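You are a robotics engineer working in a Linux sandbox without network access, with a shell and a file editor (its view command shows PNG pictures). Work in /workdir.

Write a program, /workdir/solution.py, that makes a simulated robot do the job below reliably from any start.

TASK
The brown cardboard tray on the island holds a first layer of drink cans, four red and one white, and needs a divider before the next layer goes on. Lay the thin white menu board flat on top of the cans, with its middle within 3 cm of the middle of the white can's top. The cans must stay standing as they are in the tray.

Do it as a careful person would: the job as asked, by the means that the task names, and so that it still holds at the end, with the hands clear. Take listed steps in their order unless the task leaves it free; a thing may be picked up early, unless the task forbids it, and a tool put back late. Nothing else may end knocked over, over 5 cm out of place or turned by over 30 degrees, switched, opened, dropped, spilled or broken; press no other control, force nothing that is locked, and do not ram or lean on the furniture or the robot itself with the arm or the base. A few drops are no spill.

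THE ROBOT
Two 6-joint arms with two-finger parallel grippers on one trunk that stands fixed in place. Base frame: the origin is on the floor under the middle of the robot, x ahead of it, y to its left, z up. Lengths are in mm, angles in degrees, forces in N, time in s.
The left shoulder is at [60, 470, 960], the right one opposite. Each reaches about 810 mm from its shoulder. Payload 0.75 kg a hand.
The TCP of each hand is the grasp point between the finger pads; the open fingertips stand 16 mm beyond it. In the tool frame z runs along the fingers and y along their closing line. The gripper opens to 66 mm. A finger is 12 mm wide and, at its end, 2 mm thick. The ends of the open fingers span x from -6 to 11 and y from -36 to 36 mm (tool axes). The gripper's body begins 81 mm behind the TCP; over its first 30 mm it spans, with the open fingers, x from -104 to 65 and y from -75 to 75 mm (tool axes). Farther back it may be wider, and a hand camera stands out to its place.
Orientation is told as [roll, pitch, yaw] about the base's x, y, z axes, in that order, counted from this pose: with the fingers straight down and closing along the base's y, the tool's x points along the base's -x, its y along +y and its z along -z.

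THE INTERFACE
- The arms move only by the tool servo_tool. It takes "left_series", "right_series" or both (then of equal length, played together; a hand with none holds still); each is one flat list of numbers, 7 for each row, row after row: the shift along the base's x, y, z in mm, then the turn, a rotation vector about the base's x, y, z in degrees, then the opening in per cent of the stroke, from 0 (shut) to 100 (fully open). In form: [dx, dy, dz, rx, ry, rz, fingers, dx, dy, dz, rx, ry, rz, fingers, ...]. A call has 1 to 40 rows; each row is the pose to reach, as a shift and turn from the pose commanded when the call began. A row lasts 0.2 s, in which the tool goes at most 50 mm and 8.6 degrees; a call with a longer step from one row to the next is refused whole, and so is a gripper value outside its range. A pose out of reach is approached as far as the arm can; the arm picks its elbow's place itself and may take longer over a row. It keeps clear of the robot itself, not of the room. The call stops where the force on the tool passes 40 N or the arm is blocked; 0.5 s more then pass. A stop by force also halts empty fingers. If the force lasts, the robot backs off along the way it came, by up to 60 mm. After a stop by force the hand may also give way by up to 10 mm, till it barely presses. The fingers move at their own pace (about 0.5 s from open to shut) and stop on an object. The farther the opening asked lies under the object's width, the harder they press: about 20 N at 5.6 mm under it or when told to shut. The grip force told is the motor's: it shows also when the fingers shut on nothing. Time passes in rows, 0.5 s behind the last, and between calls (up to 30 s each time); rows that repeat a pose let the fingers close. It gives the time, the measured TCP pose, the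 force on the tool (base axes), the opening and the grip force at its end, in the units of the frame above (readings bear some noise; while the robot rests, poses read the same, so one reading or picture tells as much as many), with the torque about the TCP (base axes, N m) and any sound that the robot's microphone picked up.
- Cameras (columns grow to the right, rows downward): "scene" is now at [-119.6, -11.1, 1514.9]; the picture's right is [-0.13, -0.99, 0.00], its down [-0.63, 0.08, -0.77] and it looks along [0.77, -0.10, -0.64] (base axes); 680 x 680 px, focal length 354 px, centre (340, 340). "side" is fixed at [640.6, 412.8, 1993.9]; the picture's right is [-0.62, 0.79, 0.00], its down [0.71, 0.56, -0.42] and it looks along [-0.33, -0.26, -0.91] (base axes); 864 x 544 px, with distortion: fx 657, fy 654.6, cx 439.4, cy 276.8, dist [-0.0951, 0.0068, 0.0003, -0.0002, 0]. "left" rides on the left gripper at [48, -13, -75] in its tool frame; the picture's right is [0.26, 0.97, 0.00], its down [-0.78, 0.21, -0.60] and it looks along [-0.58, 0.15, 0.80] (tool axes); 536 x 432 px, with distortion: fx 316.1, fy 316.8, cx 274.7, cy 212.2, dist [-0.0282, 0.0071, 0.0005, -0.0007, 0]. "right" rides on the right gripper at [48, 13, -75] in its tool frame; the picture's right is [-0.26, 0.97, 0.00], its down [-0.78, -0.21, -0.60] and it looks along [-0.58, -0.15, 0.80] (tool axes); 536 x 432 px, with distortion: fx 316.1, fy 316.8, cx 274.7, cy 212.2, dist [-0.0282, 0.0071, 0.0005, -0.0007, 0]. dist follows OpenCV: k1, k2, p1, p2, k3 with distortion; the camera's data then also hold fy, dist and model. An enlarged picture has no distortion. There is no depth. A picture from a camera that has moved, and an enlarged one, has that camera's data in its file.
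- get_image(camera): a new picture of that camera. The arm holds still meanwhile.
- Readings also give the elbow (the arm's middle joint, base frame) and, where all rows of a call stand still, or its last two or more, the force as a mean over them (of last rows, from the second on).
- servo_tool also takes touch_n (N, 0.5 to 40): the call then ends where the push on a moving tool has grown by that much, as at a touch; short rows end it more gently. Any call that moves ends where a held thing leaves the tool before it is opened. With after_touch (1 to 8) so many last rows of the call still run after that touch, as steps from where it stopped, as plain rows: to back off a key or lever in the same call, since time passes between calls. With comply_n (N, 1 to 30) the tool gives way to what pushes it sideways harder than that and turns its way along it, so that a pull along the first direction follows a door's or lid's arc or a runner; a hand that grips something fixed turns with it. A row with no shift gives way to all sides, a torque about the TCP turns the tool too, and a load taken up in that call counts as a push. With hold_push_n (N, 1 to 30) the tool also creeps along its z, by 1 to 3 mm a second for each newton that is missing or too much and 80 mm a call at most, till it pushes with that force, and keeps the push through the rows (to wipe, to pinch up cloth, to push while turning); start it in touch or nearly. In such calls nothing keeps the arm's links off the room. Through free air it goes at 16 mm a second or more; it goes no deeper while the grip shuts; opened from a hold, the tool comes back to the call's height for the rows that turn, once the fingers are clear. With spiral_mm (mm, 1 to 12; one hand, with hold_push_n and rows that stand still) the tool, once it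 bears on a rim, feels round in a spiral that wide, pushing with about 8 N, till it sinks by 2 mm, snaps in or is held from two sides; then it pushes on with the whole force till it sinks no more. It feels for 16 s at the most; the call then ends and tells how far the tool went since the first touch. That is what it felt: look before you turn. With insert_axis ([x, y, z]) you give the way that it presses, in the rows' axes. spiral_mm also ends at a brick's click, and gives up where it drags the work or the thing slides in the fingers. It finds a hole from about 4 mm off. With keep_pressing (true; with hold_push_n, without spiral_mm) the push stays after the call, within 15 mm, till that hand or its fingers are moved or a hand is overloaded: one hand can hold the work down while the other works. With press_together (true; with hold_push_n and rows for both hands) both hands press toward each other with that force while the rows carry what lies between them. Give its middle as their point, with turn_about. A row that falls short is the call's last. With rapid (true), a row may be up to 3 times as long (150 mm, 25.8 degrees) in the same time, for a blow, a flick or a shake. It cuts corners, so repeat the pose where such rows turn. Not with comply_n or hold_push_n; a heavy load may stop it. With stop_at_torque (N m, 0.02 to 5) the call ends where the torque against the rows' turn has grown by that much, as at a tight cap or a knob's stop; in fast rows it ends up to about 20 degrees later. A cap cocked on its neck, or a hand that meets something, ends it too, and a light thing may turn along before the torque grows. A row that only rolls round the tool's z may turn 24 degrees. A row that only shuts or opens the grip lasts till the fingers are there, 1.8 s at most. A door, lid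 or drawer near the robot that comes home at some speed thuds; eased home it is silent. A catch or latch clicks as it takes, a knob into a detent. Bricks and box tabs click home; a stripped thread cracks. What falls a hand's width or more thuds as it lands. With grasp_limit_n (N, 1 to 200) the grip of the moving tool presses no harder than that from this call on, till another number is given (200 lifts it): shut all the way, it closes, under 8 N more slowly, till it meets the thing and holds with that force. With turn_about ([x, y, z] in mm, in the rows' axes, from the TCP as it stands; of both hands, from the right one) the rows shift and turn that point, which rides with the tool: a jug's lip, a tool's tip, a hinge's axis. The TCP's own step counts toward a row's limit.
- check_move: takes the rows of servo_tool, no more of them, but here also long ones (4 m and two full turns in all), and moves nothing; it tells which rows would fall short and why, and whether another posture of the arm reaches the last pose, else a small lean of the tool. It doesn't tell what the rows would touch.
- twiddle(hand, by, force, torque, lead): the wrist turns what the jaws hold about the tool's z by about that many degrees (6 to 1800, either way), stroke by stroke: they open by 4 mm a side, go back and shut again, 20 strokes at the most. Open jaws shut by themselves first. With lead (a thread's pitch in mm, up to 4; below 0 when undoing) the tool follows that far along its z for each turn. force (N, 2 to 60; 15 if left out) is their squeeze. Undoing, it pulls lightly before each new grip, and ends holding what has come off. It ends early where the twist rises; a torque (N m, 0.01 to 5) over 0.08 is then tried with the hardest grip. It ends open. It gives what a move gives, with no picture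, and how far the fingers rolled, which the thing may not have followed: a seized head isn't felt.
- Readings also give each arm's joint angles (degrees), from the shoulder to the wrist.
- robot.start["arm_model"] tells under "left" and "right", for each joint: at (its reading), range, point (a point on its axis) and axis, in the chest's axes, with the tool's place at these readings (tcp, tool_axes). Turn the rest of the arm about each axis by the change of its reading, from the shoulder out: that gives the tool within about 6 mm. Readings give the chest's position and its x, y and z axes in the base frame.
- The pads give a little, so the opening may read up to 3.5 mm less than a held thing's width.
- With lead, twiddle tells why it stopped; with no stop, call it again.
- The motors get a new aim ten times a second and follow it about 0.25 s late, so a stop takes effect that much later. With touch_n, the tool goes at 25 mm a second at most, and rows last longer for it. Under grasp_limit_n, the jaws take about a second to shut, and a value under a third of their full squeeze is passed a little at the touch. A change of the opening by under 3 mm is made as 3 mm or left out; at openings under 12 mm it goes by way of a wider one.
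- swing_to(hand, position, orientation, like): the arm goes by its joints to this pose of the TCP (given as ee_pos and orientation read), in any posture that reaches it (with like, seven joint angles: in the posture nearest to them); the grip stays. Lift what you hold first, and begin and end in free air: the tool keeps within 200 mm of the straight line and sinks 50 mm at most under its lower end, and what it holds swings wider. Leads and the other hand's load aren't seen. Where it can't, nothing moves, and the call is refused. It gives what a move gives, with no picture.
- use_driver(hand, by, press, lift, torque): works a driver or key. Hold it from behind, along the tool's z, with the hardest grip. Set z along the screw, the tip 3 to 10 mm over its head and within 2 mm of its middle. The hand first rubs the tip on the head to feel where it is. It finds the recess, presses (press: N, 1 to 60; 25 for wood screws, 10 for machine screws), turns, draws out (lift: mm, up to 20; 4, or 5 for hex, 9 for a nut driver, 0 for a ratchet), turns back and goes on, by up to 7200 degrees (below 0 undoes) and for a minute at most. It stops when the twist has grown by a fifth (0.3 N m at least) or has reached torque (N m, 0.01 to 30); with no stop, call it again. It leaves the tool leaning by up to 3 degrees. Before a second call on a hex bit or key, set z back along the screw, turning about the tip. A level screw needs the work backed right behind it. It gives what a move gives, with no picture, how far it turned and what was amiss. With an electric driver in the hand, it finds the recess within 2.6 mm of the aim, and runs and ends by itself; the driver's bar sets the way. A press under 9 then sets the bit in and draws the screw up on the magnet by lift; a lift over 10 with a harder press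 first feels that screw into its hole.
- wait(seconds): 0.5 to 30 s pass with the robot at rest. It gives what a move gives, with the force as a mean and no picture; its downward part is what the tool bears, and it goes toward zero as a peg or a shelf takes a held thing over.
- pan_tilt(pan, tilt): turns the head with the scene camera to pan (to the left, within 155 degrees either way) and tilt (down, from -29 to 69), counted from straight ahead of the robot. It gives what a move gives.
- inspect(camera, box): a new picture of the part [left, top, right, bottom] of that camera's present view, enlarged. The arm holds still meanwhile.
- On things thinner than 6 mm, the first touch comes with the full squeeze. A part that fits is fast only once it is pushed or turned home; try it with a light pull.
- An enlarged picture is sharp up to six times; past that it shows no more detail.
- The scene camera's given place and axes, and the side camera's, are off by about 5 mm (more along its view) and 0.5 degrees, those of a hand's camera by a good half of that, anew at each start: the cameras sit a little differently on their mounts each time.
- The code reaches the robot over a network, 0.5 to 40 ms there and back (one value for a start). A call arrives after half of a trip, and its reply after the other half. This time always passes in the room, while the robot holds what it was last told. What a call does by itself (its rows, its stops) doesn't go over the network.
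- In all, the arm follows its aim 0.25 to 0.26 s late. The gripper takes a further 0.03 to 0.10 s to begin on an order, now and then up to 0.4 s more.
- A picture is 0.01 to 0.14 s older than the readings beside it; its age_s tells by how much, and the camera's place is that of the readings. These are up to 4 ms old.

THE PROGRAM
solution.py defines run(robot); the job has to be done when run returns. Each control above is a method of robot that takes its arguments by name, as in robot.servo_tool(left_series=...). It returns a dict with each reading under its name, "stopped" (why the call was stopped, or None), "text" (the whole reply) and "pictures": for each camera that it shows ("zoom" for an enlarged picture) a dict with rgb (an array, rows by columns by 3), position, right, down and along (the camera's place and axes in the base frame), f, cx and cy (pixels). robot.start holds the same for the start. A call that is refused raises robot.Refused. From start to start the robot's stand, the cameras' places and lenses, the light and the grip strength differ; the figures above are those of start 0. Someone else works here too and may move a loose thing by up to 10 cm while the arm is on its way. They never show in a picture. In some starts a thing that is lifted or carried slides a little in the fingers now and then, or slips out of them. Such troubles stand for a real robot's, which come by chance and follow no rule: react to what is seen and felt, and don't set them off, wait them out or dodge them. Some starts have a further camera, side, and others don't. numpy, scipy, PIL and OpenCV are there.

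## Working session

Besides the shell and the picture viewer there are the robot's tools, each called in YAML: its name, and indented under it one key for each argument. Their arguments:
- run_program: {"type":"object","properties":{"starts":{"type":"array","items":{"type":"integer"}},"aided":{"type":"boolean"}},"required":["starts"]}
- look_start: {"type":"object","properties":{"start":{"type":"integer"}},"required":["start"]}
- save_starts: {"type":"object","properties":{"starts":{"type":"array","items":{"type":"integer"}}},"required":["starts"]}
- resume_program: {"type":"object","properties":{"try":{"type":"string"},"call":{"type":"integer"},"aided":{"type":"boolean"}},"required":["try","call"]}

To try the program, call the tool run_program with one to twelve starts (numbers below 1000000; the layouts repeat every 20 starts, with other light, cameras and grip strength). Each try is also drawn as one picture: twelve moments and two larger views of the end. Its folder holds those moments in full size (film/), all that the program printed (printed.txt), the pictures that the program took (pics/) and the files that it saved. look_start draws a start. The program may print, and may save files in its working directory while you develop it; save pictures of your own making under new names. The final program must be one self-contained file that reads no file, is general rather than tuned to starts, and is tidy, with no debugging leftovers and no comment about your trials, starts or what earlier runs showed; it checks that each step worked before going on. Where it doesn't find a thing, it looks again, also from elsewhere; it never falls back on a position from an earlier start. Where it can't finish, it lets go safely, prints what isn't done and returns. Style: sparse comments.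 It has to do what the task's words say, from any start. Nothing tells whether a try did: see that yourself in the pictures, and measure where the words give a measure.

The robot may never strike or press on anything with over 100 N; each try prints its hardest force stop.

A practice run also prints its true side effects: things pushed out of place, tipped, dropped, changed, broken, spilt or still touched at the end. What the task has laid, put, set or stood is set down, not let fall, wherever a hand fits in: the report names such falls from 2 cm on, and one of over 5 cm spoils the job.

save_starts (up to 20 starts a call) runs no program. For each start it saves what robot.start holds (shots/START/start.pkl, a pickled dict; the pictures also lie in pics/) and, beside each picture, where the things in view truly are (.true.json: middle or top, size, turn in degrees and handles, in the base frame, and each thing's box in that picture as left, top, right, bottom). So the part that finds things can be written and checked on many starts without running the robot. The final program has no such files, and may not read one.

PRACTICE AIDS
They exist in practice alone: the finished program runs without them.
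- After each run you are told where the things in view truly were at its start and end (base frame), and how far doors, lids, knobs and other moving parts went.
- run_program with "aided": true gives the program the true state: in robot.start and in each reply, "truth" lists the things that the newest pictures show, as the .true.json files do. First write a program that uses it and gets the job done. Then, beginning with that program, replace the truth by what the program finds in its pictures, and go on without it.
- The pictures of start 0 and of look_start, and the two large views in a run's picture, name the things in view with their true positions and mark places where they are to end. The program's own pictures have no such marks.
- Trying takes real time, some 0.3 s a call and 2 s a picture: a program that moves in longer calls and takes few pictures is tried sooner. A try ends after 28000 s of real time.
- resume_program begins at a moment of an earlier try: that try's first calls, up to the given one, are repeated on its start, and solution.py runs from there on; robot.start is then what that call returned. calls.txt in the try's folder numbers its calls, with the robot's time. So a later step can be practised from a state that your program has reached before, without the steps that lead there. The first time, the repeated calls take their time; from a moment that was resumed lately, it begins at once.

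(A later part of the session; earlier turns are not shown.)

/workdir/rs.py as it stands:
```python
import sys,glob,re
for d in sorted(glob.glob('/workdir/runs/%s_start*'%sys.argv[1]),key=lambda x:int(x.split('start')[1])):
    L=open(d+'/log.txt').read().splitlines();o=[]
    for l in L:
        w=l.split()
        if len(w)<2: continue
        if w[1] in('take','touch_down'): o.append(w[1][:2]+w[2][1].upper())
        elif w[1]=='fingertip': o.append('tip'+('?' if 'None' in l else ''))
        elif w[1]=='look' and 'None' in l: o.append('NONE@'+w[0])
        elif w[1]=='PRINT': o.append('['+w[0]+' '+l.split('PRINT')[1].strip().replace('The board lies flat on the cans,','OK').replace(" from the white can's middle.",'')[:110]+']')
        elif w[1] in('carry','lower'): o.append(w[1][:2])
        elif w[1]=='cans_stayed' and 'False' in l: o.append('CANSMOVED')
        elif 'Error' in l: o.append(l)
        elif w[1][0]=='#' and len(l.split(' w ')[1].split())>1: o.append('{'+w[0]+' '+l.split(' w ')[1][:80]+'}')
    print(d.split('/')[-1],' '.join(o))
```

```bash
cd /workdir && cat dev/head.py dev/board.py dev/scene.py
```

```text
"""Slide the menu board over the island's edge, take it by its faces and lay it on the cans."""
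import itertools
from collections import namedtuple

import cv2
import numpy as np
from scipy.optimize import least_squares
from scipy.spatial.transform import Rotation

BOARD = np.array([135.0, 85.0, 2.0])  # half sizes; the yellow stripe runs along its +y side
STRIPE = 17.0
CAN_RADIUS, LID_RADIUS, CAN_TOP, TRAY_TOP = 33.0, 27.0, 126.0, 70.0
OVERHANG, BITE, FINGERTIP, STAND_OFF = 74.0, 46.0, 16.0, 85.0
SHUT, RELEASE, OPEN = 0.0, 82.0, 100.0
GAZES = [(0, 44), (-15, 44), (15, 44), (0, 34), (0, 54), (-35, 44), (35, 44)]
UP = np.array([0.0, 0.0, 1.0])

Pose = namedtuple("Pose", "pos rot")


class Setback(Exception):
    """A step failed; the job goes on from a fresh look."""


class Impasse(Exception):
    """The job cannot be finished."""


def turn(vector):
    return Rotation.from_rotvec(vector, degrees=True).as_matrix()


def turn_between(a, b):
    return Rotation.from_matrix(b @ a.T).as_rotvec(degrees=True)


def heading(yaw):
    yaw = np.radians(yaw)
    return np.stack([np.cos(yaw), np.sin(yaw), 0 * yaw], axis=-1)


def bearing(vector):
    return np.degrees(np.arctan2(vector[1], vector[0]))


def tilt(pose):
    return np.degrees(np.arccos(np.clip(pose.rot[2, 2], -1, 1)))


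def apart(a, b):
    return np.linalg.norm(np.subtract(a, b)[..., :2], axis=-1)


def compose(a, b):
    return Pose(a.pos + a.rot @ b.pos, a.rot @ b.rot)


def invert(a):
    return Pose(-a.rot.T @ a.pos, a.rot.T)


def place(pose, points):
    return np.asarray(points) @ pose.rot.T + pose.pos


def shifted(pose, shift):
    return Pose(pose.pos + shift, pose.rot)


def backed(pose, distance):
    return shifted(pose, -distance * pose.rot[:, 2])


def flat(pos, yaw):
    return Pose(np.array(pos, float), turn(UP * yaw))


def tool_axes(roll, pitch, yaw):
    return Rotation.from_euler("xyz", [roll, pitch, yaw], degrees=True).as_matrix() @ np.diag([-1.0, 1.0, -1.0])


def rim(pose):
    """Points along the board's sides: [side, point, xyz]."""
    corners = BOARD * [[1, 1, 0], [1, -1, 0], [-1, -1, 0], [-1, 1, 0]]
    return place(pose, np.linspace(corners, np.roll(corners, -1, 0), 13, axis=1))


def mismatch(a, b):
    return np.linalg.norm(rim(a) - rim(b), axis=-1).max()


def lack(value, wanted):
    return np.maximum(wanted - value, 0)


class View:
    def __init__(self, picture):
        self.rgb = np.ascontiguousarray(picture["rgb"][..., :3])
        self.origin = np.array(picture["position"], float)
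        self.axes = np.array([picture[name] for name in ("right", "down", "along")], float)
        self.f, self.centre = picture["f"], np.array([picture["cx"], picture["cy"]]) - 0.5
        self.smooth = cv2.GaussianBlur(self.rgb.astype(np.float32), (0, 0), 0.9)

    def project(self, points):
        local = (np.asarray(points) - self.origin) @ self.axes.T
        return self.centre + self.f * local[..., :2] / np.maximum(local[..., 2:], 1)

    def on_level(self, pixels, z):
        rays = (np.asarray(pixels) - self.centre) / self.f @ self.axes[:2] + self.axes[2]
        return self.origin + rays * (z - self.origin[2]) / np.minimum(rays[..., 2:], -1e-3)


def sample(image, pixels):
    grid = pixels.reshape(-1, pixels.shape[-2], 2).astype(np.float32)
    values = cv2.remap(image, grid, None, cv2.INTER_LINEAR, borderMode=cv2.BORDER_REPLICATE)
    return values.reshape(pixels.shape[:-1] + image.shape[2:])


def disc(size):
    return cv2.getStructuringElement(cv2.MORPH_ELLIPSE, (int(size) | 1, int(size) | 1))


def outlines(mask, least):
    found = cv2.findContours(mask.astype(np.uint8), cv2.RETR_EXTERNAL, cv2.CHAIN_APPROX_NONE)[0]
    return sorted((c[:, 0] for c in found if cv2.contourArea(c) > least), key=cv2.contourArea, reverse=True)


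def nudged(pose, change):
    return Pose(pose.pos + change[:3], turn(change[3:]) @ pose.rot)


def within_reach(pose):
    return 700 < pose.pos[2] < 1300 and apart(pose.pos, 0) < 1000


class BoardFinder:
    """Fits the board's four sides and its stripe to the edges in a picture."""

    def __init__(self, view):
        self.view = view
        blank = cv2.morphologyEx(view.rgb, cv2.MORPH_CLOSE, disc(0.007 * view.f))
        self.colour = cv2.GaussianBlur(blank.astype(np.float32), (0, 0), 0.9)
        self.white, value = self.colour.min(axis=2), self.colour.max(axis=2)
        self.bright = np.percentile(self.white, 98)
        self.pale = (self.white > 0.7 * value) & (self.white > 0.5 * self.bright)
        dark = (self.white > 0.65 * value) & (value < 0.55 * self.bright)
        self.hidden = cv2.dilate(cv2.morphologyEx(dark.astype(np.float32), cv2.MORPH_OPEN, disc(3)), disc(3))

    def lines(self, pose):
        x, y, z = BOARD
        eye = (self.view.origin - pose.pos) @ pose.rot
        far, near, right, left = np.where([eye[0] > x, eye[0] < -x, eye[1] < -y, eye[1] > y], -z, z)
        inner = y - STRIPE
        ends = np.array([[[x, -y, far], [x, inner, far]], [[-x, inner, near], [-x, -y, near]],
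                         [[-x, -y, right], [x, -y, right]], [[x, inner, z], [-x, inner, z]],
                         [[x, y, left], [-x, y, left]]])
        return ends[:, :1] + np.linspace(0.03, 0.97, 36)[:, None] * (ends[:, 1:] - ends[:, :1])

    def steps(self, pose, reach):
        """Edge strength across each model line: [line, point, offset]."""
        model = self.lines(pose)
        pixels = self.view.project(place(pose, model))
        along = pixels[:, -1] - pixels[:, 0]
        along /= np.linalg.norm(along, axis=1, keepdims=True)
        outward = np.c_[-along[:, 1], along[:, 0]]
        offsets = np.arange(-reach - 1, reach + 1.01, 0.5)
        grid = pixels[:, :, None] + offsets[:, None] * outward[:, None, None]
        colour = np.mean([sample(self.colour, grid + k * along[:, None, None]) for k in (-1.5, 0, 1.5)], axis=0)
        drop = colour[:, :, :-4] - colour[:, :, 4:]
        strength = colour[:, :, :-4].min(axis=3) - colour[:, :, 4:].min(axis=3)
        strength[3] = drop[3, ..., 2] - drop[3, ..., 0]
        strength[4] = np.maximum(drop[4, ..., 1], drop[4, ..., 0] - drop[4, ..., 2])
        behind = sample(self.hidden, grid[:, :, 2:-2] - 4 * outward[:, None, None]) > 0.5
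        return model, pixels, outward, offsets[2:-2], np.where(behind, 0, strength), behind[:, :, 2 * reach]

    def refine(self, seed, reaches):
        pose = seed
        for reach in reaches:
            model, pixels, outward, offsets, strength, hidden = self.steps(pose, reach)
            crest = (strength >= np.roll(strength, 1, 2)) & (strength > np.roll(strength, -1, 2))
            crest[..., [0, -1]] = False
            votes = np.where(crest, np.clip(strength, 0, None), 0)
            votes = votes / (votes + 8)
            wide = np.maximum(votes, 0.8 * np.maximum(np.roll(votes, 1, 2), np.roll(votes, -1, 2)))
            ends = np.array(list(itertools.product(range(len(offsets)), repeat=2)))
            tracks = np.rint(ends[:, :1] + np.linspace(0, 1, 36) * (ends[:, 1:] - ends[:, :1])).astype(int)
            best = tracks[wide[:, np.arange(36), tracks].sum(axis=2).argmax(axis=1)]
            close = np.abs(np.arange(len(offsets)) - best[..., None]) <= 2
            pick = np.clip((votes * close).argmax(axis=2), 1, len(offsets) - 2)[..., None]
            weight = np.take_along_axis(votes * close, pick, 2)[..., 0]
            before, top, after = (np.take_along_axis(strength, pick + k, 2)[..., 0] for k in (-1, 0, 1))
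            found = offsets[pick[..., 0]] + np.clip(0.25 * (after - before) / np.maximum(2 * top - before - after, 1e-3), -0.3, 0.3)
            start = pose

            def misfit(change):
                moved = self.view.project(place(nudged(start, change), model)) - pixels
                return (moved * outward[:, None]).sum(axis=2) - found

            def cost(change):
                return np.r_[(misfit(change) * weight).ravel(), change[:3] / 40, change[3:] / 12]

            change = least_squares(cost, np.zeros(6), loss="soft_l1" if reach > 4 else "cauchy", f_scale=0.6, max_nfev=25).x
            pose = nudged(start, change)
        return pose, ((np.abs(misfit(change)) < 1) & (weight > 0.35)).mean(axis=1), 1 - hidden.mean(axis=1)

    def stripe_seeds(self):
        """Level poses from straight borders between white and yellow."""
        view = self.view
        found = cv2.createLineSegmentDetector(scale=0.5).detect(self.colour[..., 2].astype(np.uint8))[0]
        segments = [] if found is None else [ends for ends in found.reshape(-1, 2, 2) if apart(*ends) > 0.1 * view.f]
        for ends in (ends[::way] for ends in segments for way in (1, -1)):
            far, near = view.on_level(ends, view.origin[2] - 500) - view.origin
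            middle = view.origin + (far + near) * BOARD[0] / apart(far, near)
            pose = compose(flat(middle, bearing(far - near)), flat([0, STRIPE - BOARD[1], -BOARD[2]], 0))
            if min(self.paint(pose)) > 0.4:
                yield pose

    def face_seeds(self):
        """Poses from the corners of pale patches."""
        x, y, z = BOARD
        face = np.array([[x, y - STRIPE, z], [x, -y, z], [-x, -y, z], [-x, y - STRIPE, z]])
        view, seen = self.view, []
        for level in self.bright * np.array([0.97, 0.9, 0.82, 0.72, 0.57]):
            mask = cv2.morphologyEx((self.pale & (self.white > level)).astype(np.uint8), cv2.MORPH_OPEN, disc(0.015 * view.f))
            for outline in outlines(mask, 0.008 * view.f ** 2)[:4]:
                quad = cv2.convexHull(outline)[:, 0].astype(float)
                while len(quad) > 4:
                    a, b = np.roll(quad, 1, 0) - quad, np.roll(quad, -1, 0) - quad
                    quad = np.delete(quad, np.abs(a[:, 0] * b[:, 1] - a[:, 1] * b[:, 0]).argmin(), 0)
                if len(quad) < 4 or any(np.abs(np.sort(quad, 0) - np.sort(other, 0)).max() < 5 for other in seen):
                    continue
                seen.append(quad)
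                for corners in (np.roll(quad, k, 0) for k in range(4)):
                    flat = view.on_level(corners, view.origin[2] - 500)
                    rough = Pose(flat.mean(axis=0), turn(UP * bearing(flat[0] + flat[1] - flat[2] - flat[3])))
                    fit = least_squares(lambda c: (view.project(place(nudged(rough, c), face)) - corners).ravel(), np.zeros(6), max_nfev=25)
                    pose = nudged(rough, fit.x)
                    if np.abs(fit.fun).max() < 15 and tilt(pose) < 75 and self.paint(pose)[0] > 0.1:
                        yield pose

    def patch(self, pose, low, high):
        """The colours on a lengthwise band of the board where the arm doesn't hide it."""
        x, _, z = BOARD
        points = np.stack(np.meshgrid(np.linspace(4 - x, x - 4, 30), np.linspace(low + 3, high - 3, 12), [z]), -1)[:, :, 0]
        pixels = self.view.project(place(pose, points))
        return sample(self.colour, pixels)[sample(self.hidden, pixels) < 0.5]

    def paint(self, pose):
        """The shares of the stripe that are yellow and of the face that are white."""
        stripe, face = self.patch(pose, BOARD[1] - STRIPE, BOARD[1]), self.patch(pose, -BOARD[1], BOARD[1] - STRIPE)
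        if len(stripe) < 35 or len(face) < 120:
            return 0, 0
        red, green, blue = (stripe / (np.median(face, axis=0) + 1)).T
        yellow = (green - blue > 0.3 * (red - blue)) & (red - blue > 0.07 * red) & (green > 0.62 * red) & (red > 0.6)
        return yellow.mean(), np.mean(face.min(axis=1) > 0.7 * face.max(axis=1))

    def judge(self, seed):
        """The fit from a seed, with the share of its visible outline that the picture bears out."""
        pose = seed
        for _ in range(2):
            pose, support, seen = self.refine(pose, (16, 8, 4, 2))
            share = support.sum() / max(seen.sum(), 3)
            if not 0.5 < share < 0.9:
                break
        yellow, white = self.paint(pose)
        self.log.append((pose, support, seen, share, yellow, white))  #DEBUG
        sound = (support >= 0.1 + 0.2 * seen).all() and share >= 0.6 and yellow > 0.5 and white > 0.92
        return share if sound and within_reach(pose) else 0, pose

    def find(self, guess=None):
        best, found = 0, None
        self.log = []  #DEBUG
        near = [] if guess is None else [shifted(guess, [x, y, 0]) for x, y in [(0, 0), (25, 0), (-25, 0), (0, 22), (0, -22)]]
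        for seed in filter(within_reach, itertools.chain(near[:1], self.stripe_seeds(), self.face_seeds(), near[1:])):
            score, pose = self.judge(seed)
            if score > best:
                best, found = score, pose
            if best > 0.85:
                break
        if found is None:
            return None
        # cardboard beside the plain side can pass for the stripe
        score, twin = self.judge(compose(found, flat([0, -STRIPE, 0], 180)))
        return max([found, twin] if score else [found], key=self.yellowness)

    def tint(self, pose):
        return np.median(self.patch(pose, -BOARD[1], BOARD[1] - STRIPE), axis=0)

    def yellowness(self, pose):
        _, green, blue = self.patch(pose, BOARD[1] - STRIPE, BOARD[1]).T
        return np.median(green - blue)

    def fingertip(self, board, hand):
        """Where the finger that lies on the board's face truly ends."""
        ahead = hand.rot[:, 2] - board.rot[:, 2] * (hand.rot[:, 2] @ board.rot[:, 2])
        near = hand.pos + FINGERTIP * ahead
        near = near + board.rot[:, 2] * ((board.pos - near) @ board.rot[:, 2] + 2 * BOARD[2])
        spread = np.arange(55, -55, -1.0)
        points = near + spread[:, None, None] * ahead + spread[:, None] * np.cross(board.rot[:, 2], ahead)
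        on_face = (np.abs(place(invert(board), points)) < BOARD - 4)[..., :2].all(axis=2)
        dark = (sample(self.hidden, self.view.project(points)) > 0.5) & on_face
        dark = cv2.morphologyEx(dark.astype(np.uint8), cv2.MORPH_OPEN, disc(7)) > 0
        rows = np.flatnonzero(dark.any(axis=1))
        if not len(rows) or rows[0] == 0:
            return None
        end = slice(rows[0], rows[0] + 4)
        return points[end][dark[end]].mean(axis=0)


def plan_view(view, image, xs, ys, z):
    """Resamples a picture on a level grid: [x, y]."""
    points = np.stack(np.meshgrid(xs, ys, [z], indexing="ij"), -1)[:, :, 0]
    pixels = view.project(points)
    inside = ((pixels > 1) & (pixels < np.array(image.shape[1::-1]) - 2)).all(axis=2)
    return sample(image, pixels), inside, points


def redness(colour):
    red, green, blue = np.moveaxis(colour, -1, 0)
    return (red > 1.6 * green) & (green - blue < 0.14 * (red - blue)) & (red > 50)


def find_lids(view, table):
    """Round pale tops at a can's height, each with the share of red on the label below it."""
    cell, around = 1.5, heading(np.arange(0, 360, 10.0))
    white, _, points = plan_view(view, view.smooth.min(axis=2), np.arange(200, 1000, cell), np.arange(-600, 600, cell), table + CAN_TOP)
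    ring = 0
    for way in around[:, :2] / cell:
        inner, outer = (np.roll(white, -np.rint(way * (LID_RADIUS + k)).astype(int), (0, 1)) for k in (-3, 2))
        ring = ring + (inner - outer) / (np.abs(inner - outer) + 10) / len(around)
    ring = cv2.GaussianBlur(ring, (0, 0), 0.8)
    peaks = (ring > 0.55) & (ring == cv2.dilate(ring, disc(2 * LID_RADIUS / cell)))
    lids = []
    for top in points[peaks][np.argsort(-ring[peaks])]:
        facing = heading(bearing(view.origin - top) + np.linspace(-35, 35, 15))
        label = top + CAN_RADIUS * facing - np.linspace(24, 50, 12)[:, None, None] * UP
        lids.append((top, redness(sample(view.smooth, view.project(label))).mean()))
    return lids


def find_cans(view, table):
    """The tops of the five cans that stand together, the white one first."""
    lids = find_lids(view, table)
    for top, red in lids:
        others = [lid[0] for lid in lids if lid[1] > 0.2 and 55 < apart(lid[0], top) < 170][:4]
        if red < 0.1 and len(others) == 4 and apart(np.mean(others, axis=0), top) < 60:
            return np.array([top] + others)
    return None


def find_edge(view, table, board):
    """A point on the near edge of the wooden top, and the level direction into the top."""
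    xs, ys = np.arange(120, board[0] + 40, 2.0), board[1] + np.arange(-380, 260, 4.0)
    colour, inside, points = plan_view(view, view.smooth, xs, ys, table)
    warmth = (colour[..., 0] - colour[..., 2]) / (colour[..., 0] + 10)
    shade = np.log(colour + 10)
    contrast = np.abs(np.roll(shade, -1, 0) - np.roll(shade, 1, 0)).sum(axis=2)
    rise = np.clip(np.roll(warmth, -3, 0) - np.roll(warmth, 3, 0), 0, 0.3) * inside * np.roll(inside, 3, 0)
    rise[:3] = rise[-3:] = 0
    columns = np.arange(len(ys))

    def along(image, slope):
        rows = np.arange(len(xs))[:, None] + np.rint(slope * (ys - board[1]) / 2).astype(int)
        return image[np.clip(rows, 0, len(xs) - 1), columns]

    slopes = np.linspace(-0.5, 0.5, 251)
    votes = np.array([along(rise, slope).mean(axis=1) for slope in slopes])
    best, underside = np.unravel_index(votes.argmax(), votes.shape)
    if votes.max() < 0.08:
        return None
    seen = along(rise, slopes[best])[underside] > 0.1
    near = slopes[max(best - 2, 0):best + 3]
    sharp = np.array([np.median(along(contrast, slope)[underside + 7:underside + 35, seen], axis=1) for slope in near])
    if not sharp.size:
        return None
    best, row = np.unravel_index(sharp.argmax(), sharp.shape)
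    return np.array([xs[underside + 7 + row], board[1], table]), heading(-np.degrees(np.arctan(near[best])))


def find_clutter(view, table, white):
    """Upright cylinders (top, radius) round things whose colour is not the wood's."""
    hue, saturation, value = cv2.split(cv2.cvtColor(view.smooth / white, cv2.COLOR_RGB2HSV))
    wood = np.median(hue[(saturation > 0.45) & (value > 0.3)])
    foreign = (saturation > 0.13) & (value > 0.2) & ((hue - wood - 21) % 360 < 240)
    mask = cv2.morphologyEx(cv2.morphologyEx(foreign.astype(np.uint8), cv2.MORPH_OPEN, disc(5)), cv2.MORPH_CLOSE, disc(7))
    posts = []
    for outline in outlines(mask, 0.0005 * view.f ** 2):
        ground = view.on_level(outline, table) - view.origin
        spans, angles = apart(ground, 0), bearing(ground.T)
        spread = np.sin(np.radians(np.ptp(angles) / 2))
        if spread < 0.2:
            radius = spans.min() * spread / (1 - spread)
            middle = view.origin + (spans.min() + radius) * heading((angles.min() + angles.max()) / 2)
            height = (view.origin[2] - table) * max(1 - (spans.min() + 2 * radius) / spans.max(), 0)
            posts.append((np.r_[middle[:2], table + height + 70], radius))
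    return posts


def box_distance(points, pose, half):
    beyond = np.abs((points - pose.pos) @ pose.rot) - half
    return np.linalg.norm(np.maximum(beyond, 0), axis=-1) + np.minimum(beyond.max(axis=-1), 0)


def post_distance(points, top, radius):
    beside, above = apart(points, top) - radius, points[..., 2] - top[2]
    return np.hypot(np.maximum(beside, 0), np.maximum(above, 0)) + np.minimum(np.maximum(beside, above), 0)


class Room:
    """What has been seen of the island, and the robot's own deck and mast."""

    def __init__(self, table, edge, inward):
        self.table, self.edge, self.inward = table, edge, inward
        self.island = flat(edge + 1000 * inward - 500 * UP, bearing(inward)), np.array([1000, 2000, 500])
        self.deck = flat([0, 0, 400], 0), np.array([190, 600, 415])
        self.mast = np.array([-150, 0, 1600]), 40
        self.cans, self.tray, self.clutter = None, None, []

    def set_cans(self, cans):
        middle, size, yaw = cv2.minAreaRect(cans[:, :2].astype(np.float32))
        self.cans = cans
        self.tray = flat([*middle, self.table], yaw), np.array([size[0] / 2 + 50, size[1] / 2 + 50, TRAY_TOP])

    def set_clutter(self, posts, board):
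        feet = [np.r_[top[:2], self.table] for top, _ in posts]
        self.clutter = [post for post, foot in zip(posts, feet) if self.depth(foot) > 0
                        and box_distance(foot, *self.tray) > 0 and box_distance(foot, board, BOARD) > 10]

    def depth(self, points):
        return (points - self.edge) @ self.inward

    def on_table(self, board):
        return abs(board.pos[2] - BOARD[2] - self.table) < 10 and tilt(board) < 4

    def things(self, points):
        posts = [(top, CAN_RADIUS) for top in self.cans] + self.clutter + [self.mast]
        return np.min([post_distance(points, *post) for post in posts] + [box_distance(points, *self.tray)], axis=0)

    def clearance(self, balls, board=None):
        boxes = [self.island, self.deck] + ([] if board is None else [(board, BOARD)])
        points = balls[..., :3]
        nearest = np.min([self.things(points)] + [box_distance(points, *box) for box in boxes], axis=0)
        return (nearest - balls[..., 3]).min(axis=-1)
```

```bash
cd /workdir && cat dev/arm.py dev/plan.py
```

```text
def hand_balls(pose, opening):
    """The hand as balls: rows of x, y, z, radius."""
    finger = [(2, 11, 5), (5, -3, 8), (9, -22, 13), (12, -48, 20)]
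    balls = [(0, side * (y + 0.33 * opening), z, radius) for y, z, radius in finger for side in (-1, 1)]
    balls += [(0, y, -93, 30) for y in (-45, 0, 45)]
    balls = np.array(balls + [(48, 0, -85, 22), (-55, 0, -112, 28), (-98, 0, -118, 34), (0, 0, -140, 38), (0, 0, -200, 42)], float)
    return np.c_[place(pose, balls[:, :3]), balls[:, 3]]


class Arm:
    # joint angles, alike for both arms
    PARKED = np.array([-5.0, -32, 90, 0, 112, 0])
    STOOPED = np.array([40.0, 20, 85, 0, 45, 0])
    LEVEL = np.array([80.0, 35, 105, -95, 80, 55])

    def __init__(self, robot, side):
        self.robot, self.side, self.sign = robot, side, 1 if side == "left" else -1
        model, chest = robot.start["arm_model"][side], np.array(robot.start["chest position"])
        self.used = [i for i, (low, high) in enumerate(model["range"]) if high > low]
        self.zero = np.array(model["at"])[self.used]
        self.low, self.high = np.array(model["range"])[self.used].T
        self.pivots = np.array(model["point"])[self.used] + chest
        self.axes = np.array(model["axis"])[self.used]
        self.axes /= np.linalg.norm(self.axes, axis=1, keepdims=True)
        self.tool = Pose(np.array(model["tcp"]) + chest, Rotation.from_matrix(np.transpose(model["tool_axes"])).as_matrix())
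        self.shoulder = self.pivots[1]
        self.opening, self.strain = OPEN, np.zeros(6)
        self.read(robot.start)

    def read(self, reply):
        self.pose = Pose(np.array(reply[self.side + "_ee_pos"]), tool_axes(*reply[self.side + "_orientation"]))
        self.width = reply[self.side + "_width"]
        told = np.array(reply[self.side + "_joint angles"])[self.used]
        exact = self.solve(self.pose, told, margin=0)
        self.q = told if exact is None or np.abs(exact - told).max() > 1 else exact

    def chain(self, q):
        moved, pivots, axes = Pose(np.zeros(3), np.eye(3)), [], []
        for pivot, axis, own in zip(self.pivots, self.axes, turn(self.axes * (q - self.zero)[:, None])):
            pivots.append(place(moved, pivot))
            axes.append(moved.rot @ axis)
            moved = compose(moved, Pose(pivot - own @ pivot, own))
        return compose(moved, self.tool), np.array(pivots), np.array(axes)

    def solve(self, pose, q, margin=2):
        for _ in range(30):
            here, pivots, axes = self.chain(q)
            error = np.r_[pose.pos - here.pos, 3 * turn_between(here.rot, pose.rot)]
            if np.linalg.norm(error) < 0.05:
                return q
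            jacobian = np.c_[np.radians(np.cross(axes, here.pos - pivots)), 3 * axes].T
            step = np.linalg.solve(jacobian.T @ jacobian + 0.01 * np.eye(6), jacobian.T @ error)
            q = np.clip(q + step / max(1, np.abs(step).max() / 25), self.low + margin, self.high - margin)
        return None

    def posture(self, pose, like):
        """Joint angles for a pose, clear of the joints' ends and of the straight wrist."""
        q = self.solve(pose, like, margin=7) if self.stretch(pose) < 600 else None
        return q if q is not None and q[4] > 15 else None

    def stretch(self, pose):
        return np.linalg.norm(backed(pose, 200).pos - self.shoulder)

    def balls(self, q, opening=OPEN):
        pose, pivots, _ = self.chain(q)
        links = np.r_[np.linspace(pivots[1], pivots[2], 5)[1:], np.linspace(pivots[2], pivots[4], 6)[1:-1]]
        return np.r_[hand_balls(pose, opening), np.c_[links, np.full(len(links), 42)]]

    def line(self, goal, step):
        q, start = self.q, self.chain(self.q)[0]
        spin = turn_between(start.rot, goal.rot)
        count = int(max(np.linalg.norm(goal.pos - start.pos), 5 * np.linalg.norm(spin)) / step) + 1
        path = []
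        for part in np.arange(1, count + 1) / count:
            q = self.solve(Pose(start.pos + part * (goal.pos - start.pos), turn(part * spin) @ start.rot), q)
            if q is None:
                raise Setback(f"the {self.side} arm cannot reach its goal")
            path.append(q)
        return path

    def arc(self, start, goal, step=28):
        poses = [self.chain(q)[0] for q in np.linspace(start, goal, 7)]
        longest = max(max(np.linalg.norm(b.pos - a.pos), 5 * np.linalg.norm(turn_between(a.rot, b.rot))) for a, b in zip(poses, poses[1:]))
        return list(np.linspace(start, goal, int(max(6 * longest, 4 * np.abs(goal - start).max()) / step) + 2)[1:])

    def slack(self, q):
        """How far each joint trails its command; the shoulder's friction grows with its load."""
        lever = apart(backed(self.chain(q)[0], 100).pos, self.shoulder)
        return np.array([0.1, 0.15 + 0.0019 * lever, 0.35, 0.1, 0.25, 0.1])

    def follow(self, path):
        """Plays a path of joint angles, leading each joint by its slack."""
        for first in range(0, len(path), 40):
            start, last, strain, rows = self.q, self.q, self.strain, []
            origin = self.chain(start + self.slack(start) * strain)[0]
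            for q in path[first:first + 40]:
                strain, last = np.clip(strain + (q - last) / 0.3, -1, 1), q
                pose = self.chain(q + self.slack(q) * strain)[0]
                rows += [*(pose.pos - origin.pos), *turn_between(origin.rot, pose.rot), self.opening]
            reply = self.robot.servo_tool(**{self.side + "_series": [float(x) for x in rows]})
            self.read(reply)
            stuck = np.abs(self.q - start) < 0.15
            self.strain = np.clip(strain + stuck * (last - self.q) / self.slack(last), -1, 1)
            if reply["stopped"]:
                self.strain = np.zeros(6)
                raise Setback(f"the {self.side} arm was stopped: {reply['stopped']}")

    def move(self, goal, step=15):
        self.follow(self.line(goal, step))

    def nudge(self, shift, step=15):
        self.move(shifted(self.pose, shift), step)

    def settle(self, goal, step=10, within=3):
        for _ in range(3):
            self.move(goal, step)
            if np.linalg.norm(self.pose.pos - goal.pos) < within:
                return
        if np.linalg.norm(self.pose.pos - goal.pos) > 15:
            raise Setback(f"the {self.side} hand is held up")

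    def fingers(self, opening):
        self.opening = opening
        self.follow([self.q] * 5)

    def holds(self):
        return self.opening == SHUT and 1.2 < self.width < 9


def cheapest(options, limit=60):
    """Of (cost, ...) tuples, the cheapest first."""
    return sorted(options, key=lambda option: option[0])[:limit]


def plan_way(room, arm, goal, board):
    """A joint path to a posture that keeps off the room, by way of tucked, raised or drawn-back poses."""

    def detours(q):
        pose = arm.chain(q)[0]
        shifts = [(0, 0, 110), (0, 0, 200), (-70, 0, 110), (-170, 0, 130), (0, -130 * arm.sign, 0)]
        vias = [arm.posture(shifted(pose, shift), q) for shift in shifts]
        return [q, np.r_[q[0], arm.PARKED[1:]]] + [via for via in vias if via is not None]

    def leg(start, end):
        path = [] if start is end else arm.arc(start, end)
        gaps = room.clearance(np.array([arm.balls(q) for q in path or [start]]), board)
        return len(path) + np.sum(lack(gaps, 70) ** 2) / 100, gaps.min(), path

    outs = [(via, leg(arm.q, via)) for via in detours(arm.q)]
    ins = [(via, leg(via, goal)) for via in detours(goal)]
    least = min(20, outs[0][1][1] - 5, ins[0][1][1] - 5)
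    ways = [(out, leg(first, second), back) for first, out in outs for second, back in ins]
    ways = [way for way in ways if min(part[1] for part in way) > least]
    if not ways:
        return None
    return [q for part in min(ways, key=lambda way: sum(part[0] for part in way)) for q in part[2]]


def first_with_way(room, plans, board):
    """The cheapest (cost, arm, posture, ...) plan that the arm can get to, as (arm, way, ...)."""
    for _, arm, posture, *rest in cheapest(plans, 8):
        way = plan_way(room, arm, posture, board)
        if way:
            return (arm, way, *rest)
    return None


def plan_berth(room, arm, grip, pinch, yaw):
    """The cost and yaw of the best way to lay the board so that the lower finger stays off the cans.

    grip is the board's pose in the tool frame, pinch the TCP's true place in the board's frame.
    """
    turns = np.arange(-100, 101, 4.0)
    boards = [Pose(room.cans[0] + BOARD[2] * UP, rot) for rot in turn(UP * (yaw + turns)[:, None])]
    hands = [compose(board, invert(grip)) for board in boards]
    gaps = room.clearance(np.array([hand_balls(Pose(place(board, pinch), hand.rot), RELEASE) for board, hand in zip(boards, hands)]))
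    stretch = np.array([arm.stretch(shifted(hand, 60 * UP)) for hand in hands])
    costs = 3 * lack(gaps, 20) + 0.5 * lack(565, stretch) + 0.1 * np.abs(turns)
    for i in np.argsort(costs):
        if gaps[i] > 5 and all(arm.posture(pose, arm.LEVEL) is not None for pose in
                               (shifted(hands[i], 60 * UP), hands[i], backed(hands[i], STAND_OFF))):
            return costs[i], yaw + turns[i]
    return None


def plan_grasp(room, arms, board):
    """The arm, its way and the hand's pose for a pinch where the board sticks out into free air."""
    options = []
    for arm, side, slant, bite in itertools.product(arms, range(4), range(-40, 41, 10), (BITE, BITE - 12)):
        inward, across, ahead = heading(90.0 * side + np.array([0, 90, slant]))
        for offset in range(-100, 101, 10):
            room_aside = abs(across @ BOARD) - abs(offset)
            if room_aside < 25:
                continue
            tcp = inward * (bite - abs(inward @ BOARD)) + across * offset - FINGERTIP * ahead
            hand = compose(board, Pose(tcp, np.c_[np.cross(arm.sign * UP, ahead), arm.sign * UP, ahead]))
            cost = 0.3 * abs(np.cross(tcp, ahead)[2]) + 0.1 * np.linalg.norm(tcp) + lack(room_aside, 50) + lack(bite, BITE)
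            if arm.stretch(hand) < 600 and hand.rot[0, 2] > -0.3:
                options.append((cost + 0.5 * lack(565, arm.stretch(hand)), arm, hand, tcp))
    if not options:
        return None
    gaps = np.min([room.clearance(np.array([hand_balls(backed(option[2], back), OPEN) for option in options]))
                   for back in (0, STAND_OFF / 2, STAND_OFF)], axis=0)
    plans = []
    for cost, arm, hand, tcp in cheapest((cost + 2 * lack(gap, 20), *rest) for (cost, *rest), gap in zip(options, gaps) if gap > 10):
        if plans and cost > min(plan[0] for plan in plans):
            break
        postures = [arm.posture(pose, arm.LEVEL) for pose in (backed(hand, STAND_OFF), hand, shifted(hand, 150 * UP))]
        if any(q is None or room.clearance(arm.balls(q)[-8:]) < 25 for q in postures):
            continue
        berth = plan_berth(room, arm, compose(invert(hand), board), tcp, bearing(board.rot[:, 0]))
        plans.append((cost + (berth[0] if berth else 200), arm, postures[0], hand))
    return first_with_way(room, plans, board)


def plan_slide(room, arms, board, sidestep=True):
    """The shift that leaves the board sticking out over the edge, or else a side step that opens a way there."""
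    depth, along = room.depth(board.pos), np.cross(UP, room.inward)
    pull = (max(depth - room.depth(rim(board)).min() - OVERHANG, 38) - depth) * room.inward

    def free(shifts, limit):
        options = []
        for shift in shifts:
            gaps = np.array([room.things(rim(board) + part * shift).min() for part in np.linspace(0, 1, 9)])
            if gaps.min() > min(gaps[0] - 3, 5):
                options.append((lack(gaps, 30).mean() + lack(gaps[-1], 30) + 0.1 * abs(shift @ along), shift))
        return [shift for _, shift in cheapest(options, limit)]

    for shift in free([pull + aside * along for aside in range(-120, 121, 10)], 8):
        if plan_grasp(room, arms, shifted(board, shift)):
            return shift
    for shift in free([aside * along for aside in range(-285, 286, 30)], 20) if sidestep else []:
        if plan_slide(room, arms, shifted(board, shift), sidestep=False) is not None:
            return shift
    return None


def plan_press(room, arms, board, shift, view):
    """The arm, its way, the hand's pose and the share of the shift for a drag with the fingertips."""
    way, outline, options = shift / np.linalg.norm(shift), view.project(rim(board)), []
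    for arm, lead, lean, swing in itertools.product(arms, (10, 40, 70, 100), (30, 42, 15), (0, 25, -25, 50, -50)):
        spot = board.pos + lead * way
        share = np.clip((room.depth(spot) - 40) / max(-shift @ room.inward, 1), 0, 1)
        rot = tool_axes(0, -lean, bearing(spot - arm.shoulder) + swing)
        hand = backed(Pose(spot + 4 * UP, rot), FINGERTIP)
        if share > 0.2 and (np.abs(place(invert(board), spot)) < BOARD - 30)[:2].all():
            cost = 0.4 * lead + 0.3 * abs(lean - 30) + 0.15 * abs(swing) + 0.5 * lack(565, arm.stretch(shifted(hand, 60 * UP)))
            options.append((cost, arm, hand, share))
    plans = []
    for cost, arm, hand, share in cheapest(options, 120):
        if plans and cost > min(plan[0] for plan in plans):
            break
        moves = [60 * UP, 0 * UP, share * shift / 2, share * shift, share * shift + 60 * UP]
        postures = [arm.posture(shifted(hand, move), arm.STOOPED) for move in moves]
        if any(q is None for q in postures):
            continue
        balls = np.array([arm.balls(q, SHUT) for q in postures])
        gap = (room.things(balls[..., :3]) - balls[..., 3]).min()
        sizes = balls[..., 3] * view.f / np.linalg.norm(balls[..., :3] - view.origin, axis=-1)
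        hidden = (apart(outline[:, :, None], view.project(balls[1, :, :3])) < sizes[1]).any(axis=2).mean(axis=1).max()
        if gap > 15:
            plans.append((cost + lack(gap, 55) + 100 * lack(0.5, hidden), arm, postures[0], hand, share))
    return first_with_way(room, plans, board)
```

```bash
cd /workdir && cat dev/job.py
```

```text
class Job:
    def __init__(self, robot):
        self.robot = robot
        self.arms = [Arm(robot, side) for side in ("left", "right")]
        self.room = self.view = self.finder = self.board = self.labels = self.gaze = None
        self.grip = self.pinch = None

    def look(self, guess=None):
        scene = self.robot.start["pictures"]["scene"]
        box = [int(scene[middle] + side * 0.44 * scene["f"]) for side in (-1, 1) for middle in ("cx", "cy")]
        self.view = View(self.robot.inspect(camera="scene", box=box)["pictures"]["zoom"])
        self.finder = BoardFinder(self.view)
        board = self.finder.find(guess)
        if board is not None:
            self.board = board
        return board

    def aim(self, gaze):
        if gaze != self.gaze:
            self.robot.pan_tilt(pan=gaze[0], tilt=gaze[1])
            self.gaze = gaze

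    def note_cans(self):
        cans = find_cans(self.view, self.room.table)
        if cans is not None:
            self.room.set_cans(cans)
            self.labels = self.view, cv2.dilate(redness(self.view.smooth).astype(np.float32), disc(13))
        return cans is not None

    def cans_stayed(self):
        """Whether all the red that shows about the tray lies where the labels were before."""
        before, labels = self.labels
        red = cv2.morphologyEx(redness(self.view.smooth).astype(np.uint8), cv2.MORPH_OPEN, disc(5))
        points = self.view.on_level(np.argwhere(red)[:, ::-1], self.room.table + CAN_TOP - 40)
        points = points[apart(points, self.room.cans[0]) < 260]
        return not len(points) or np.sum(sample(labels, before.project(points[None])) < 0.5) < 0.0003 * self.view.f ** 2

    def survey(self):
        """Finds the board, the edge and the cans, turning the head until they all show."""
        for gaze in [self.gaze or GAZES[0]] + GAZES:
            self.aim(gaze)
            missing, board = "the menu board", self.look(self.board)
            if board is None:
                continue
            if self.room is None or self.room.cans is None:
                missing, table = "the island's edge", board.pos[2] - BOARD[2]
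                edge = find_edge(self.view, table, board.pos) if tilt(board) < 4 else None
                if edge is None:
                    continue
                self.room = Room(table, *edge)
            missing = "the five cans"
            if self.note_cans() or self.labels and self.cans_stayed():
                wide = View(self.robot.get_image(camera="scene")["pictures"]["scene"])
                self.room.set_clutter(find_clutter(wide, self.room.table, self.finder.tint(board)), board)
                return board
        raise Impasse(f"{missing} cannot be found")

    def park(self):
        """Takes both hands up and out of the picture."""
        for arm in self.arms:
            if np.abs(arm.q - arm.PARKED).max() < 6:
                continue
            way = self.room and self.room.tray and plan_way(self.room, arm, arm.PARKED, self.board)
            if not way:
                raised = arm.solve(shifted(arm.pose, lack(arm.pose.pos[2], 1195) * UP), arm.q)
                raised = arm.q if raised is None else raised
                way = arm.arc(arm.q, raised) + arm.arc(raised, arm.PARKED)
            arm.follow(way)

    def expect(self, board, within=12):
        seen = self.look(board)
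        if seen is None or mismatch(seen, board) > within:
            raise Setback("the board is not where it was")
        return seen

    def touch_down(self, arm, hand):
        """Lowers the fingertips until they stall on the board and bear on it."""
        arm.move(shifted(hand, 22 * UP), step=8)
        stalls = 0
        while stalls < 2:
            height = arm.pose.pos[2]
            if height < hand.pos[2] - 30:
                raise Setback("the fingers did not meet the board")
            arm.nudge(-6 * UP, step=3)
            stalls = stalls + 1 if arm.pose.pos[2] > height - 2.5 else 0

    def slide(self, board):
        shift = plan_slide(self.room, self.arms, board) if self.room.on_table(board) else None
        plan = shift is not None and np.linalg.norm(shift) > 3 and plan_press(self.room, self.arms, board, shift, self.view)
        if not plan:
            raise Impasse("the board lies where the hands can neither take it nor slide it")
        arm, way, hand, share = plan
        goal = board.pos + share * shift
        arm.opening = SHUT
        arm.follow(way)
        self.expect(board)
        try:
            self.touch_down(arm, hand)
            board = self.expect(board, within=20)
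            for _ in range(3):
                rest, start = (goal - board.pos) * [1, 1, 0], board
                if np.linalg.norm(rest) < 5:
                    break
                arm.nudge(rest, step=9)
                board = self.look(shifted(board, rest))
                if board is None or apart(board.pos, start.pos + rest) > 15:
                    raise Setback("the board did not follow the fingers")
        finally:
            arm.nudge(65 * UP, step=10)

    def let_go(self, arm):
        """Opens the fingers and draws them straight off the board, at the height at which they held it."""
        start, normal = arm.pose, self.board.rot[:, 2]
        if arm.opening == SHUT:
            arm.fingers(RELEASE)
        if box_distance(start.pos, self.board, BOARD) < 45:
            ahead = start.rot[:, 2] - normal * (start.rot[:, 2] @ normal)
            for back in (0, 15, 35, 60, STAND_OFF):
                if np.linalg.norm(start.pos - back * ahead - arm.pose.pos) > 5:
                    arm.move(shifted(start, -back * ahead), step=8)

    def take(self, arm, way, hand, board):
        """Pinches the board, and grips anew where the picture shows the fingers off their aim."""
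        arm.opening = OPEN
        arm.follow(way)
        aim = shifted(hand, 3 * board.rot[:, 2])
        arm.settle(backed(aim, STAND_OFF))
        self.expect(board)
        wanted = backed(aim, -FINGERTIP).pos
        for tries_left in (2, 1, 0):
            arm.settle(aim)
            arm.fingers(SHUT)
            board = self.look(board)
            tip = None if board is None else self.finder.fingertip(board, arm.pose)
            if arm.holds() and tip is not None and apart(tip, wanted) < (14 if tries_left else 25):
                self.grip = compose(invert(arm.pose), board)
                self.pinch = place(invert(board), tip - FINGERTIP * arm.pose.rot[:, 2]) * [1, 1, 0]
                return
            if board is None or not tries_left:
                break
            aim = backed(aim, -12) if tip is None else Pose(arm.pose.pos + wanted - tip + 3 * UP, aim.rot)
            arm.fingers(OPEN)
        raise Setback("the fingers got no good hold of the board")

    def held(self, arm):
        """The held board's pose as seen, which also renews the grip."""
        expected = self.board = compose(arm.pose, self.grip)
        board = self.look(expected) or expected
        if not arm.holds() or np.linalg.norm(place(board, self.pinch) - place(expected, self.pinch)) > 50:
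            raise Setback("the board slipped out of the fingers")
        self.grip = compose(invert(arm.pose), board)
        return board

    def bring(self, arm, goal, step=12):
        arm.move(compose(goal, invert(self.grip)), step)
        return self.held(arm)

    def carry(self, arm, goal):
        """Raises the board over the cans' height, levels it and takes it across to above a goal."""
        board = self.board
        height = max(self.room.table + CAN_TOP + 55, board.pos[2])
        if board.pos[2] < height - 10:
            arm.nudge(30 * UP, step=8)
            board = self.held(arm)
            board = self.bring(arm, flat([*board.pos[:2], height], bearing(board.rot[:, 0])))
        return self.bring(arm, shifted(goal, (height - goal.pos[2]) * UP))

    def lower(self, arm, goal):
        """Brings the board level over a goal, close above it, and then down on it."""
        for gap in (32, 14):
            above = shifted(goal, gap * UP)
            for _ in range(4):
                board = self.bring(arm, above, step=6)
                if apart(board.pos, above.pos) < 6 and abs(board.pos[2] - above.pos[2]) < gap / 2 and tilt(board) < 1.2:
                    break
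        if apart(board.pos, goal.pos) > 20 or tilt(board) > 5:
            raise Setback("the board cannot be held level over its place")
        stalls = 0
        for _ in range(10):
            height = arm.pose.pos[2]
            arm.nudge(-4.5 * UP, step=2.5)
            stalls = stalls + 1 if arm.pose.pos[2] > height - 2 else 0
            gap = self.held(arm).pos[2] - goal.pos[2]
            if gap < 1 or stalls and gap < 9 or stalls == 2:
                return
        raise Setback("the board does not come down")

    def lay(self, arm):
        for _ in range(3):
            cans = self.room.cans
            berth = plan_berth(self.room, arm, self.grip, self.pinch, bearing(self.board.rot[:, 0]))
            if berth is None:
                raise Setback("the cans are out of reach with this grip")
            goal, aside = flat(cans[0] + BOARD[2] * UP, berth[1]), self.board
            self.carry(arm, goal)
            if self.cans_stayed():
                return self.lower(arm, goal)
            self.carry(arm, aside)
            if not self.note_cans():
                break
        raise Setback("the cans are not where they were")

    def transfer(self, arm, way, hand, board):
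        try:
            self.take(arm, way, hand, board)
            try:
                self.lay(arm)
            except (Setback, self.robot.Refused):
                arm.fingers(SHUT)
                if arm.holds():
                    self.held(arm)
                    home = flat(board.pos, bearing(board.rot[:, 0]))
                    self.carry(arm, home)
                    self.lower(arm, home)
                raise
        finally:
            self.let_go(arm)

    def offset(self, board):
        """How far the board's middle is from the white can's; infinite unless it lies flat on the cans."""
        top = self.room.cans[0]
        return apart(board.pos, top) if tilt(board) < 3 and abs(board.pos[2] - top[2]) < 12 else np.inf

    def work(self):
        for rounds_left in range(11, -1, -1):
            try:
                self.park()
                board = self.survey()
                if self.offset(board) < 20 or not rounds_left:
                    break
                grasp = plan_grasp(self.room, self.arms, board)
                if grasp:
                    self.transfer(*grasp, board)
                elif self.offset(board) < 28:
                    break
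                else:
                    self.slide(board)
            except (Setback, self.robot.Refused) as setback:
                print(f"Looking again: {setback}.")
        if self.room is None or self.offset(self.board) > 28:
            raise Impasse("every attempt failed")
        return self.offset(self.board)


def run(robot):
    try:
        print(f"The board lies flat on the cans, {Job(robot).work():.0f} mm from the white can's middle.")
    except Impasse as reason:
        print(f"Not done: the board does not lie centred on the cans, as {reason}.")
```

```bash
cd /workdir && ls runs runs/012* && python3 rs.py 012; for s in 20 21 22; do echo == $s; grep -v '   #' runs/012*/*$s*/log.txt | cut -c1-200 | head -70; done
```

```text
runs:
002_start0
003_start0
004_start0
005_start25
005_start3
006_start0
006_start1
006_start2
006_start3
006_start4
006_start5
006_start6
006_start7
006_start8
006_start9
007_start0
008_start1
008_start10
008_start2
008_start3
008_start4
008_start5
008_start6
008_start7
008_start8
008_start9
009_start0
010_start11
010_start12
010_start13
010_start14
010_start15
010_start9
011_start1041
011_start120
011_start16
011_start17
011_start18
011_start19
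011_start20463
011_start310005
011_start5302
011_start654326
011_start77784
011_start900107
012_start20
012_start21
012_start22
012_start23
012_start24
012_start26

runs/012_start20:
calls.txt
film
film.png
log.txt
pics
printed.txt
solution.py

runs/012_start21:
calls.txt
film
film.png
log.txt
pics
printed.txt
solution.py

runs/012_start22:
calls.txt
film
film.png
log.txt
pics
printed.txt
solution.py

runs/012_start23:
calls.txt
film
film.png
log.txt
pics
printed.txt
solution.py

runs/012_start24:
calls.txt
film
film.png
log.txt
pics
printed.txt
solution.py

runs/012_start26:
calls.txt
film
film.png
log.txt
pics
printed.txt
solution.py
012_start20 toL taR tip [52.1 slip after rows 25] ca [66.5 Looking again: the right arm was stopped: test: left the tool.] taR tip ca lo [124.7 OK 4 mm]
012_start21 toL taR tip tip [58.5 slip after rows 32] ca [74.7 Looking again: the right arm was stopped: test: left the tool.] taR tip tip ca lo [137.5 OK 3 mm]
012_start22 toL taR tip [51.4 slip after rows 40] ca lo ca lo [89.9 Looking again: the right arm was stopped: test: left the tool.] taR tip ca lo [148.5 OK 1 mm]
012_start23 toL taL tip [49.7 slip after rows 30] ca ca lo [89.0 Looking again: the left arm was stopped: test: left the tool.] taL tip ca lo [148.1 OK 4 mm]
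012_start24 toL taR tip [50.0 slip after rows 22] ca [68.8 Looking again: the right arm was stopped: test: left the tool.] taL tip tip ca lo [130.2 OK 4 mm]
012_start26 toL taR tip tip [51.7 slip after rows 6] ca ca lo [84.0 Looking again: the right arm was stopped: test: left the tool.] taR tip tip ca lo [146.6 OK 2 mm]
== 20
== 21
== 22grep: runs/012*/*20*/log.txt: No such file or directory
grep: runs/012*/*21*/log.txt: No such file or directory
grep: runs/012*/*22*/log.txt: No such file or directory
```

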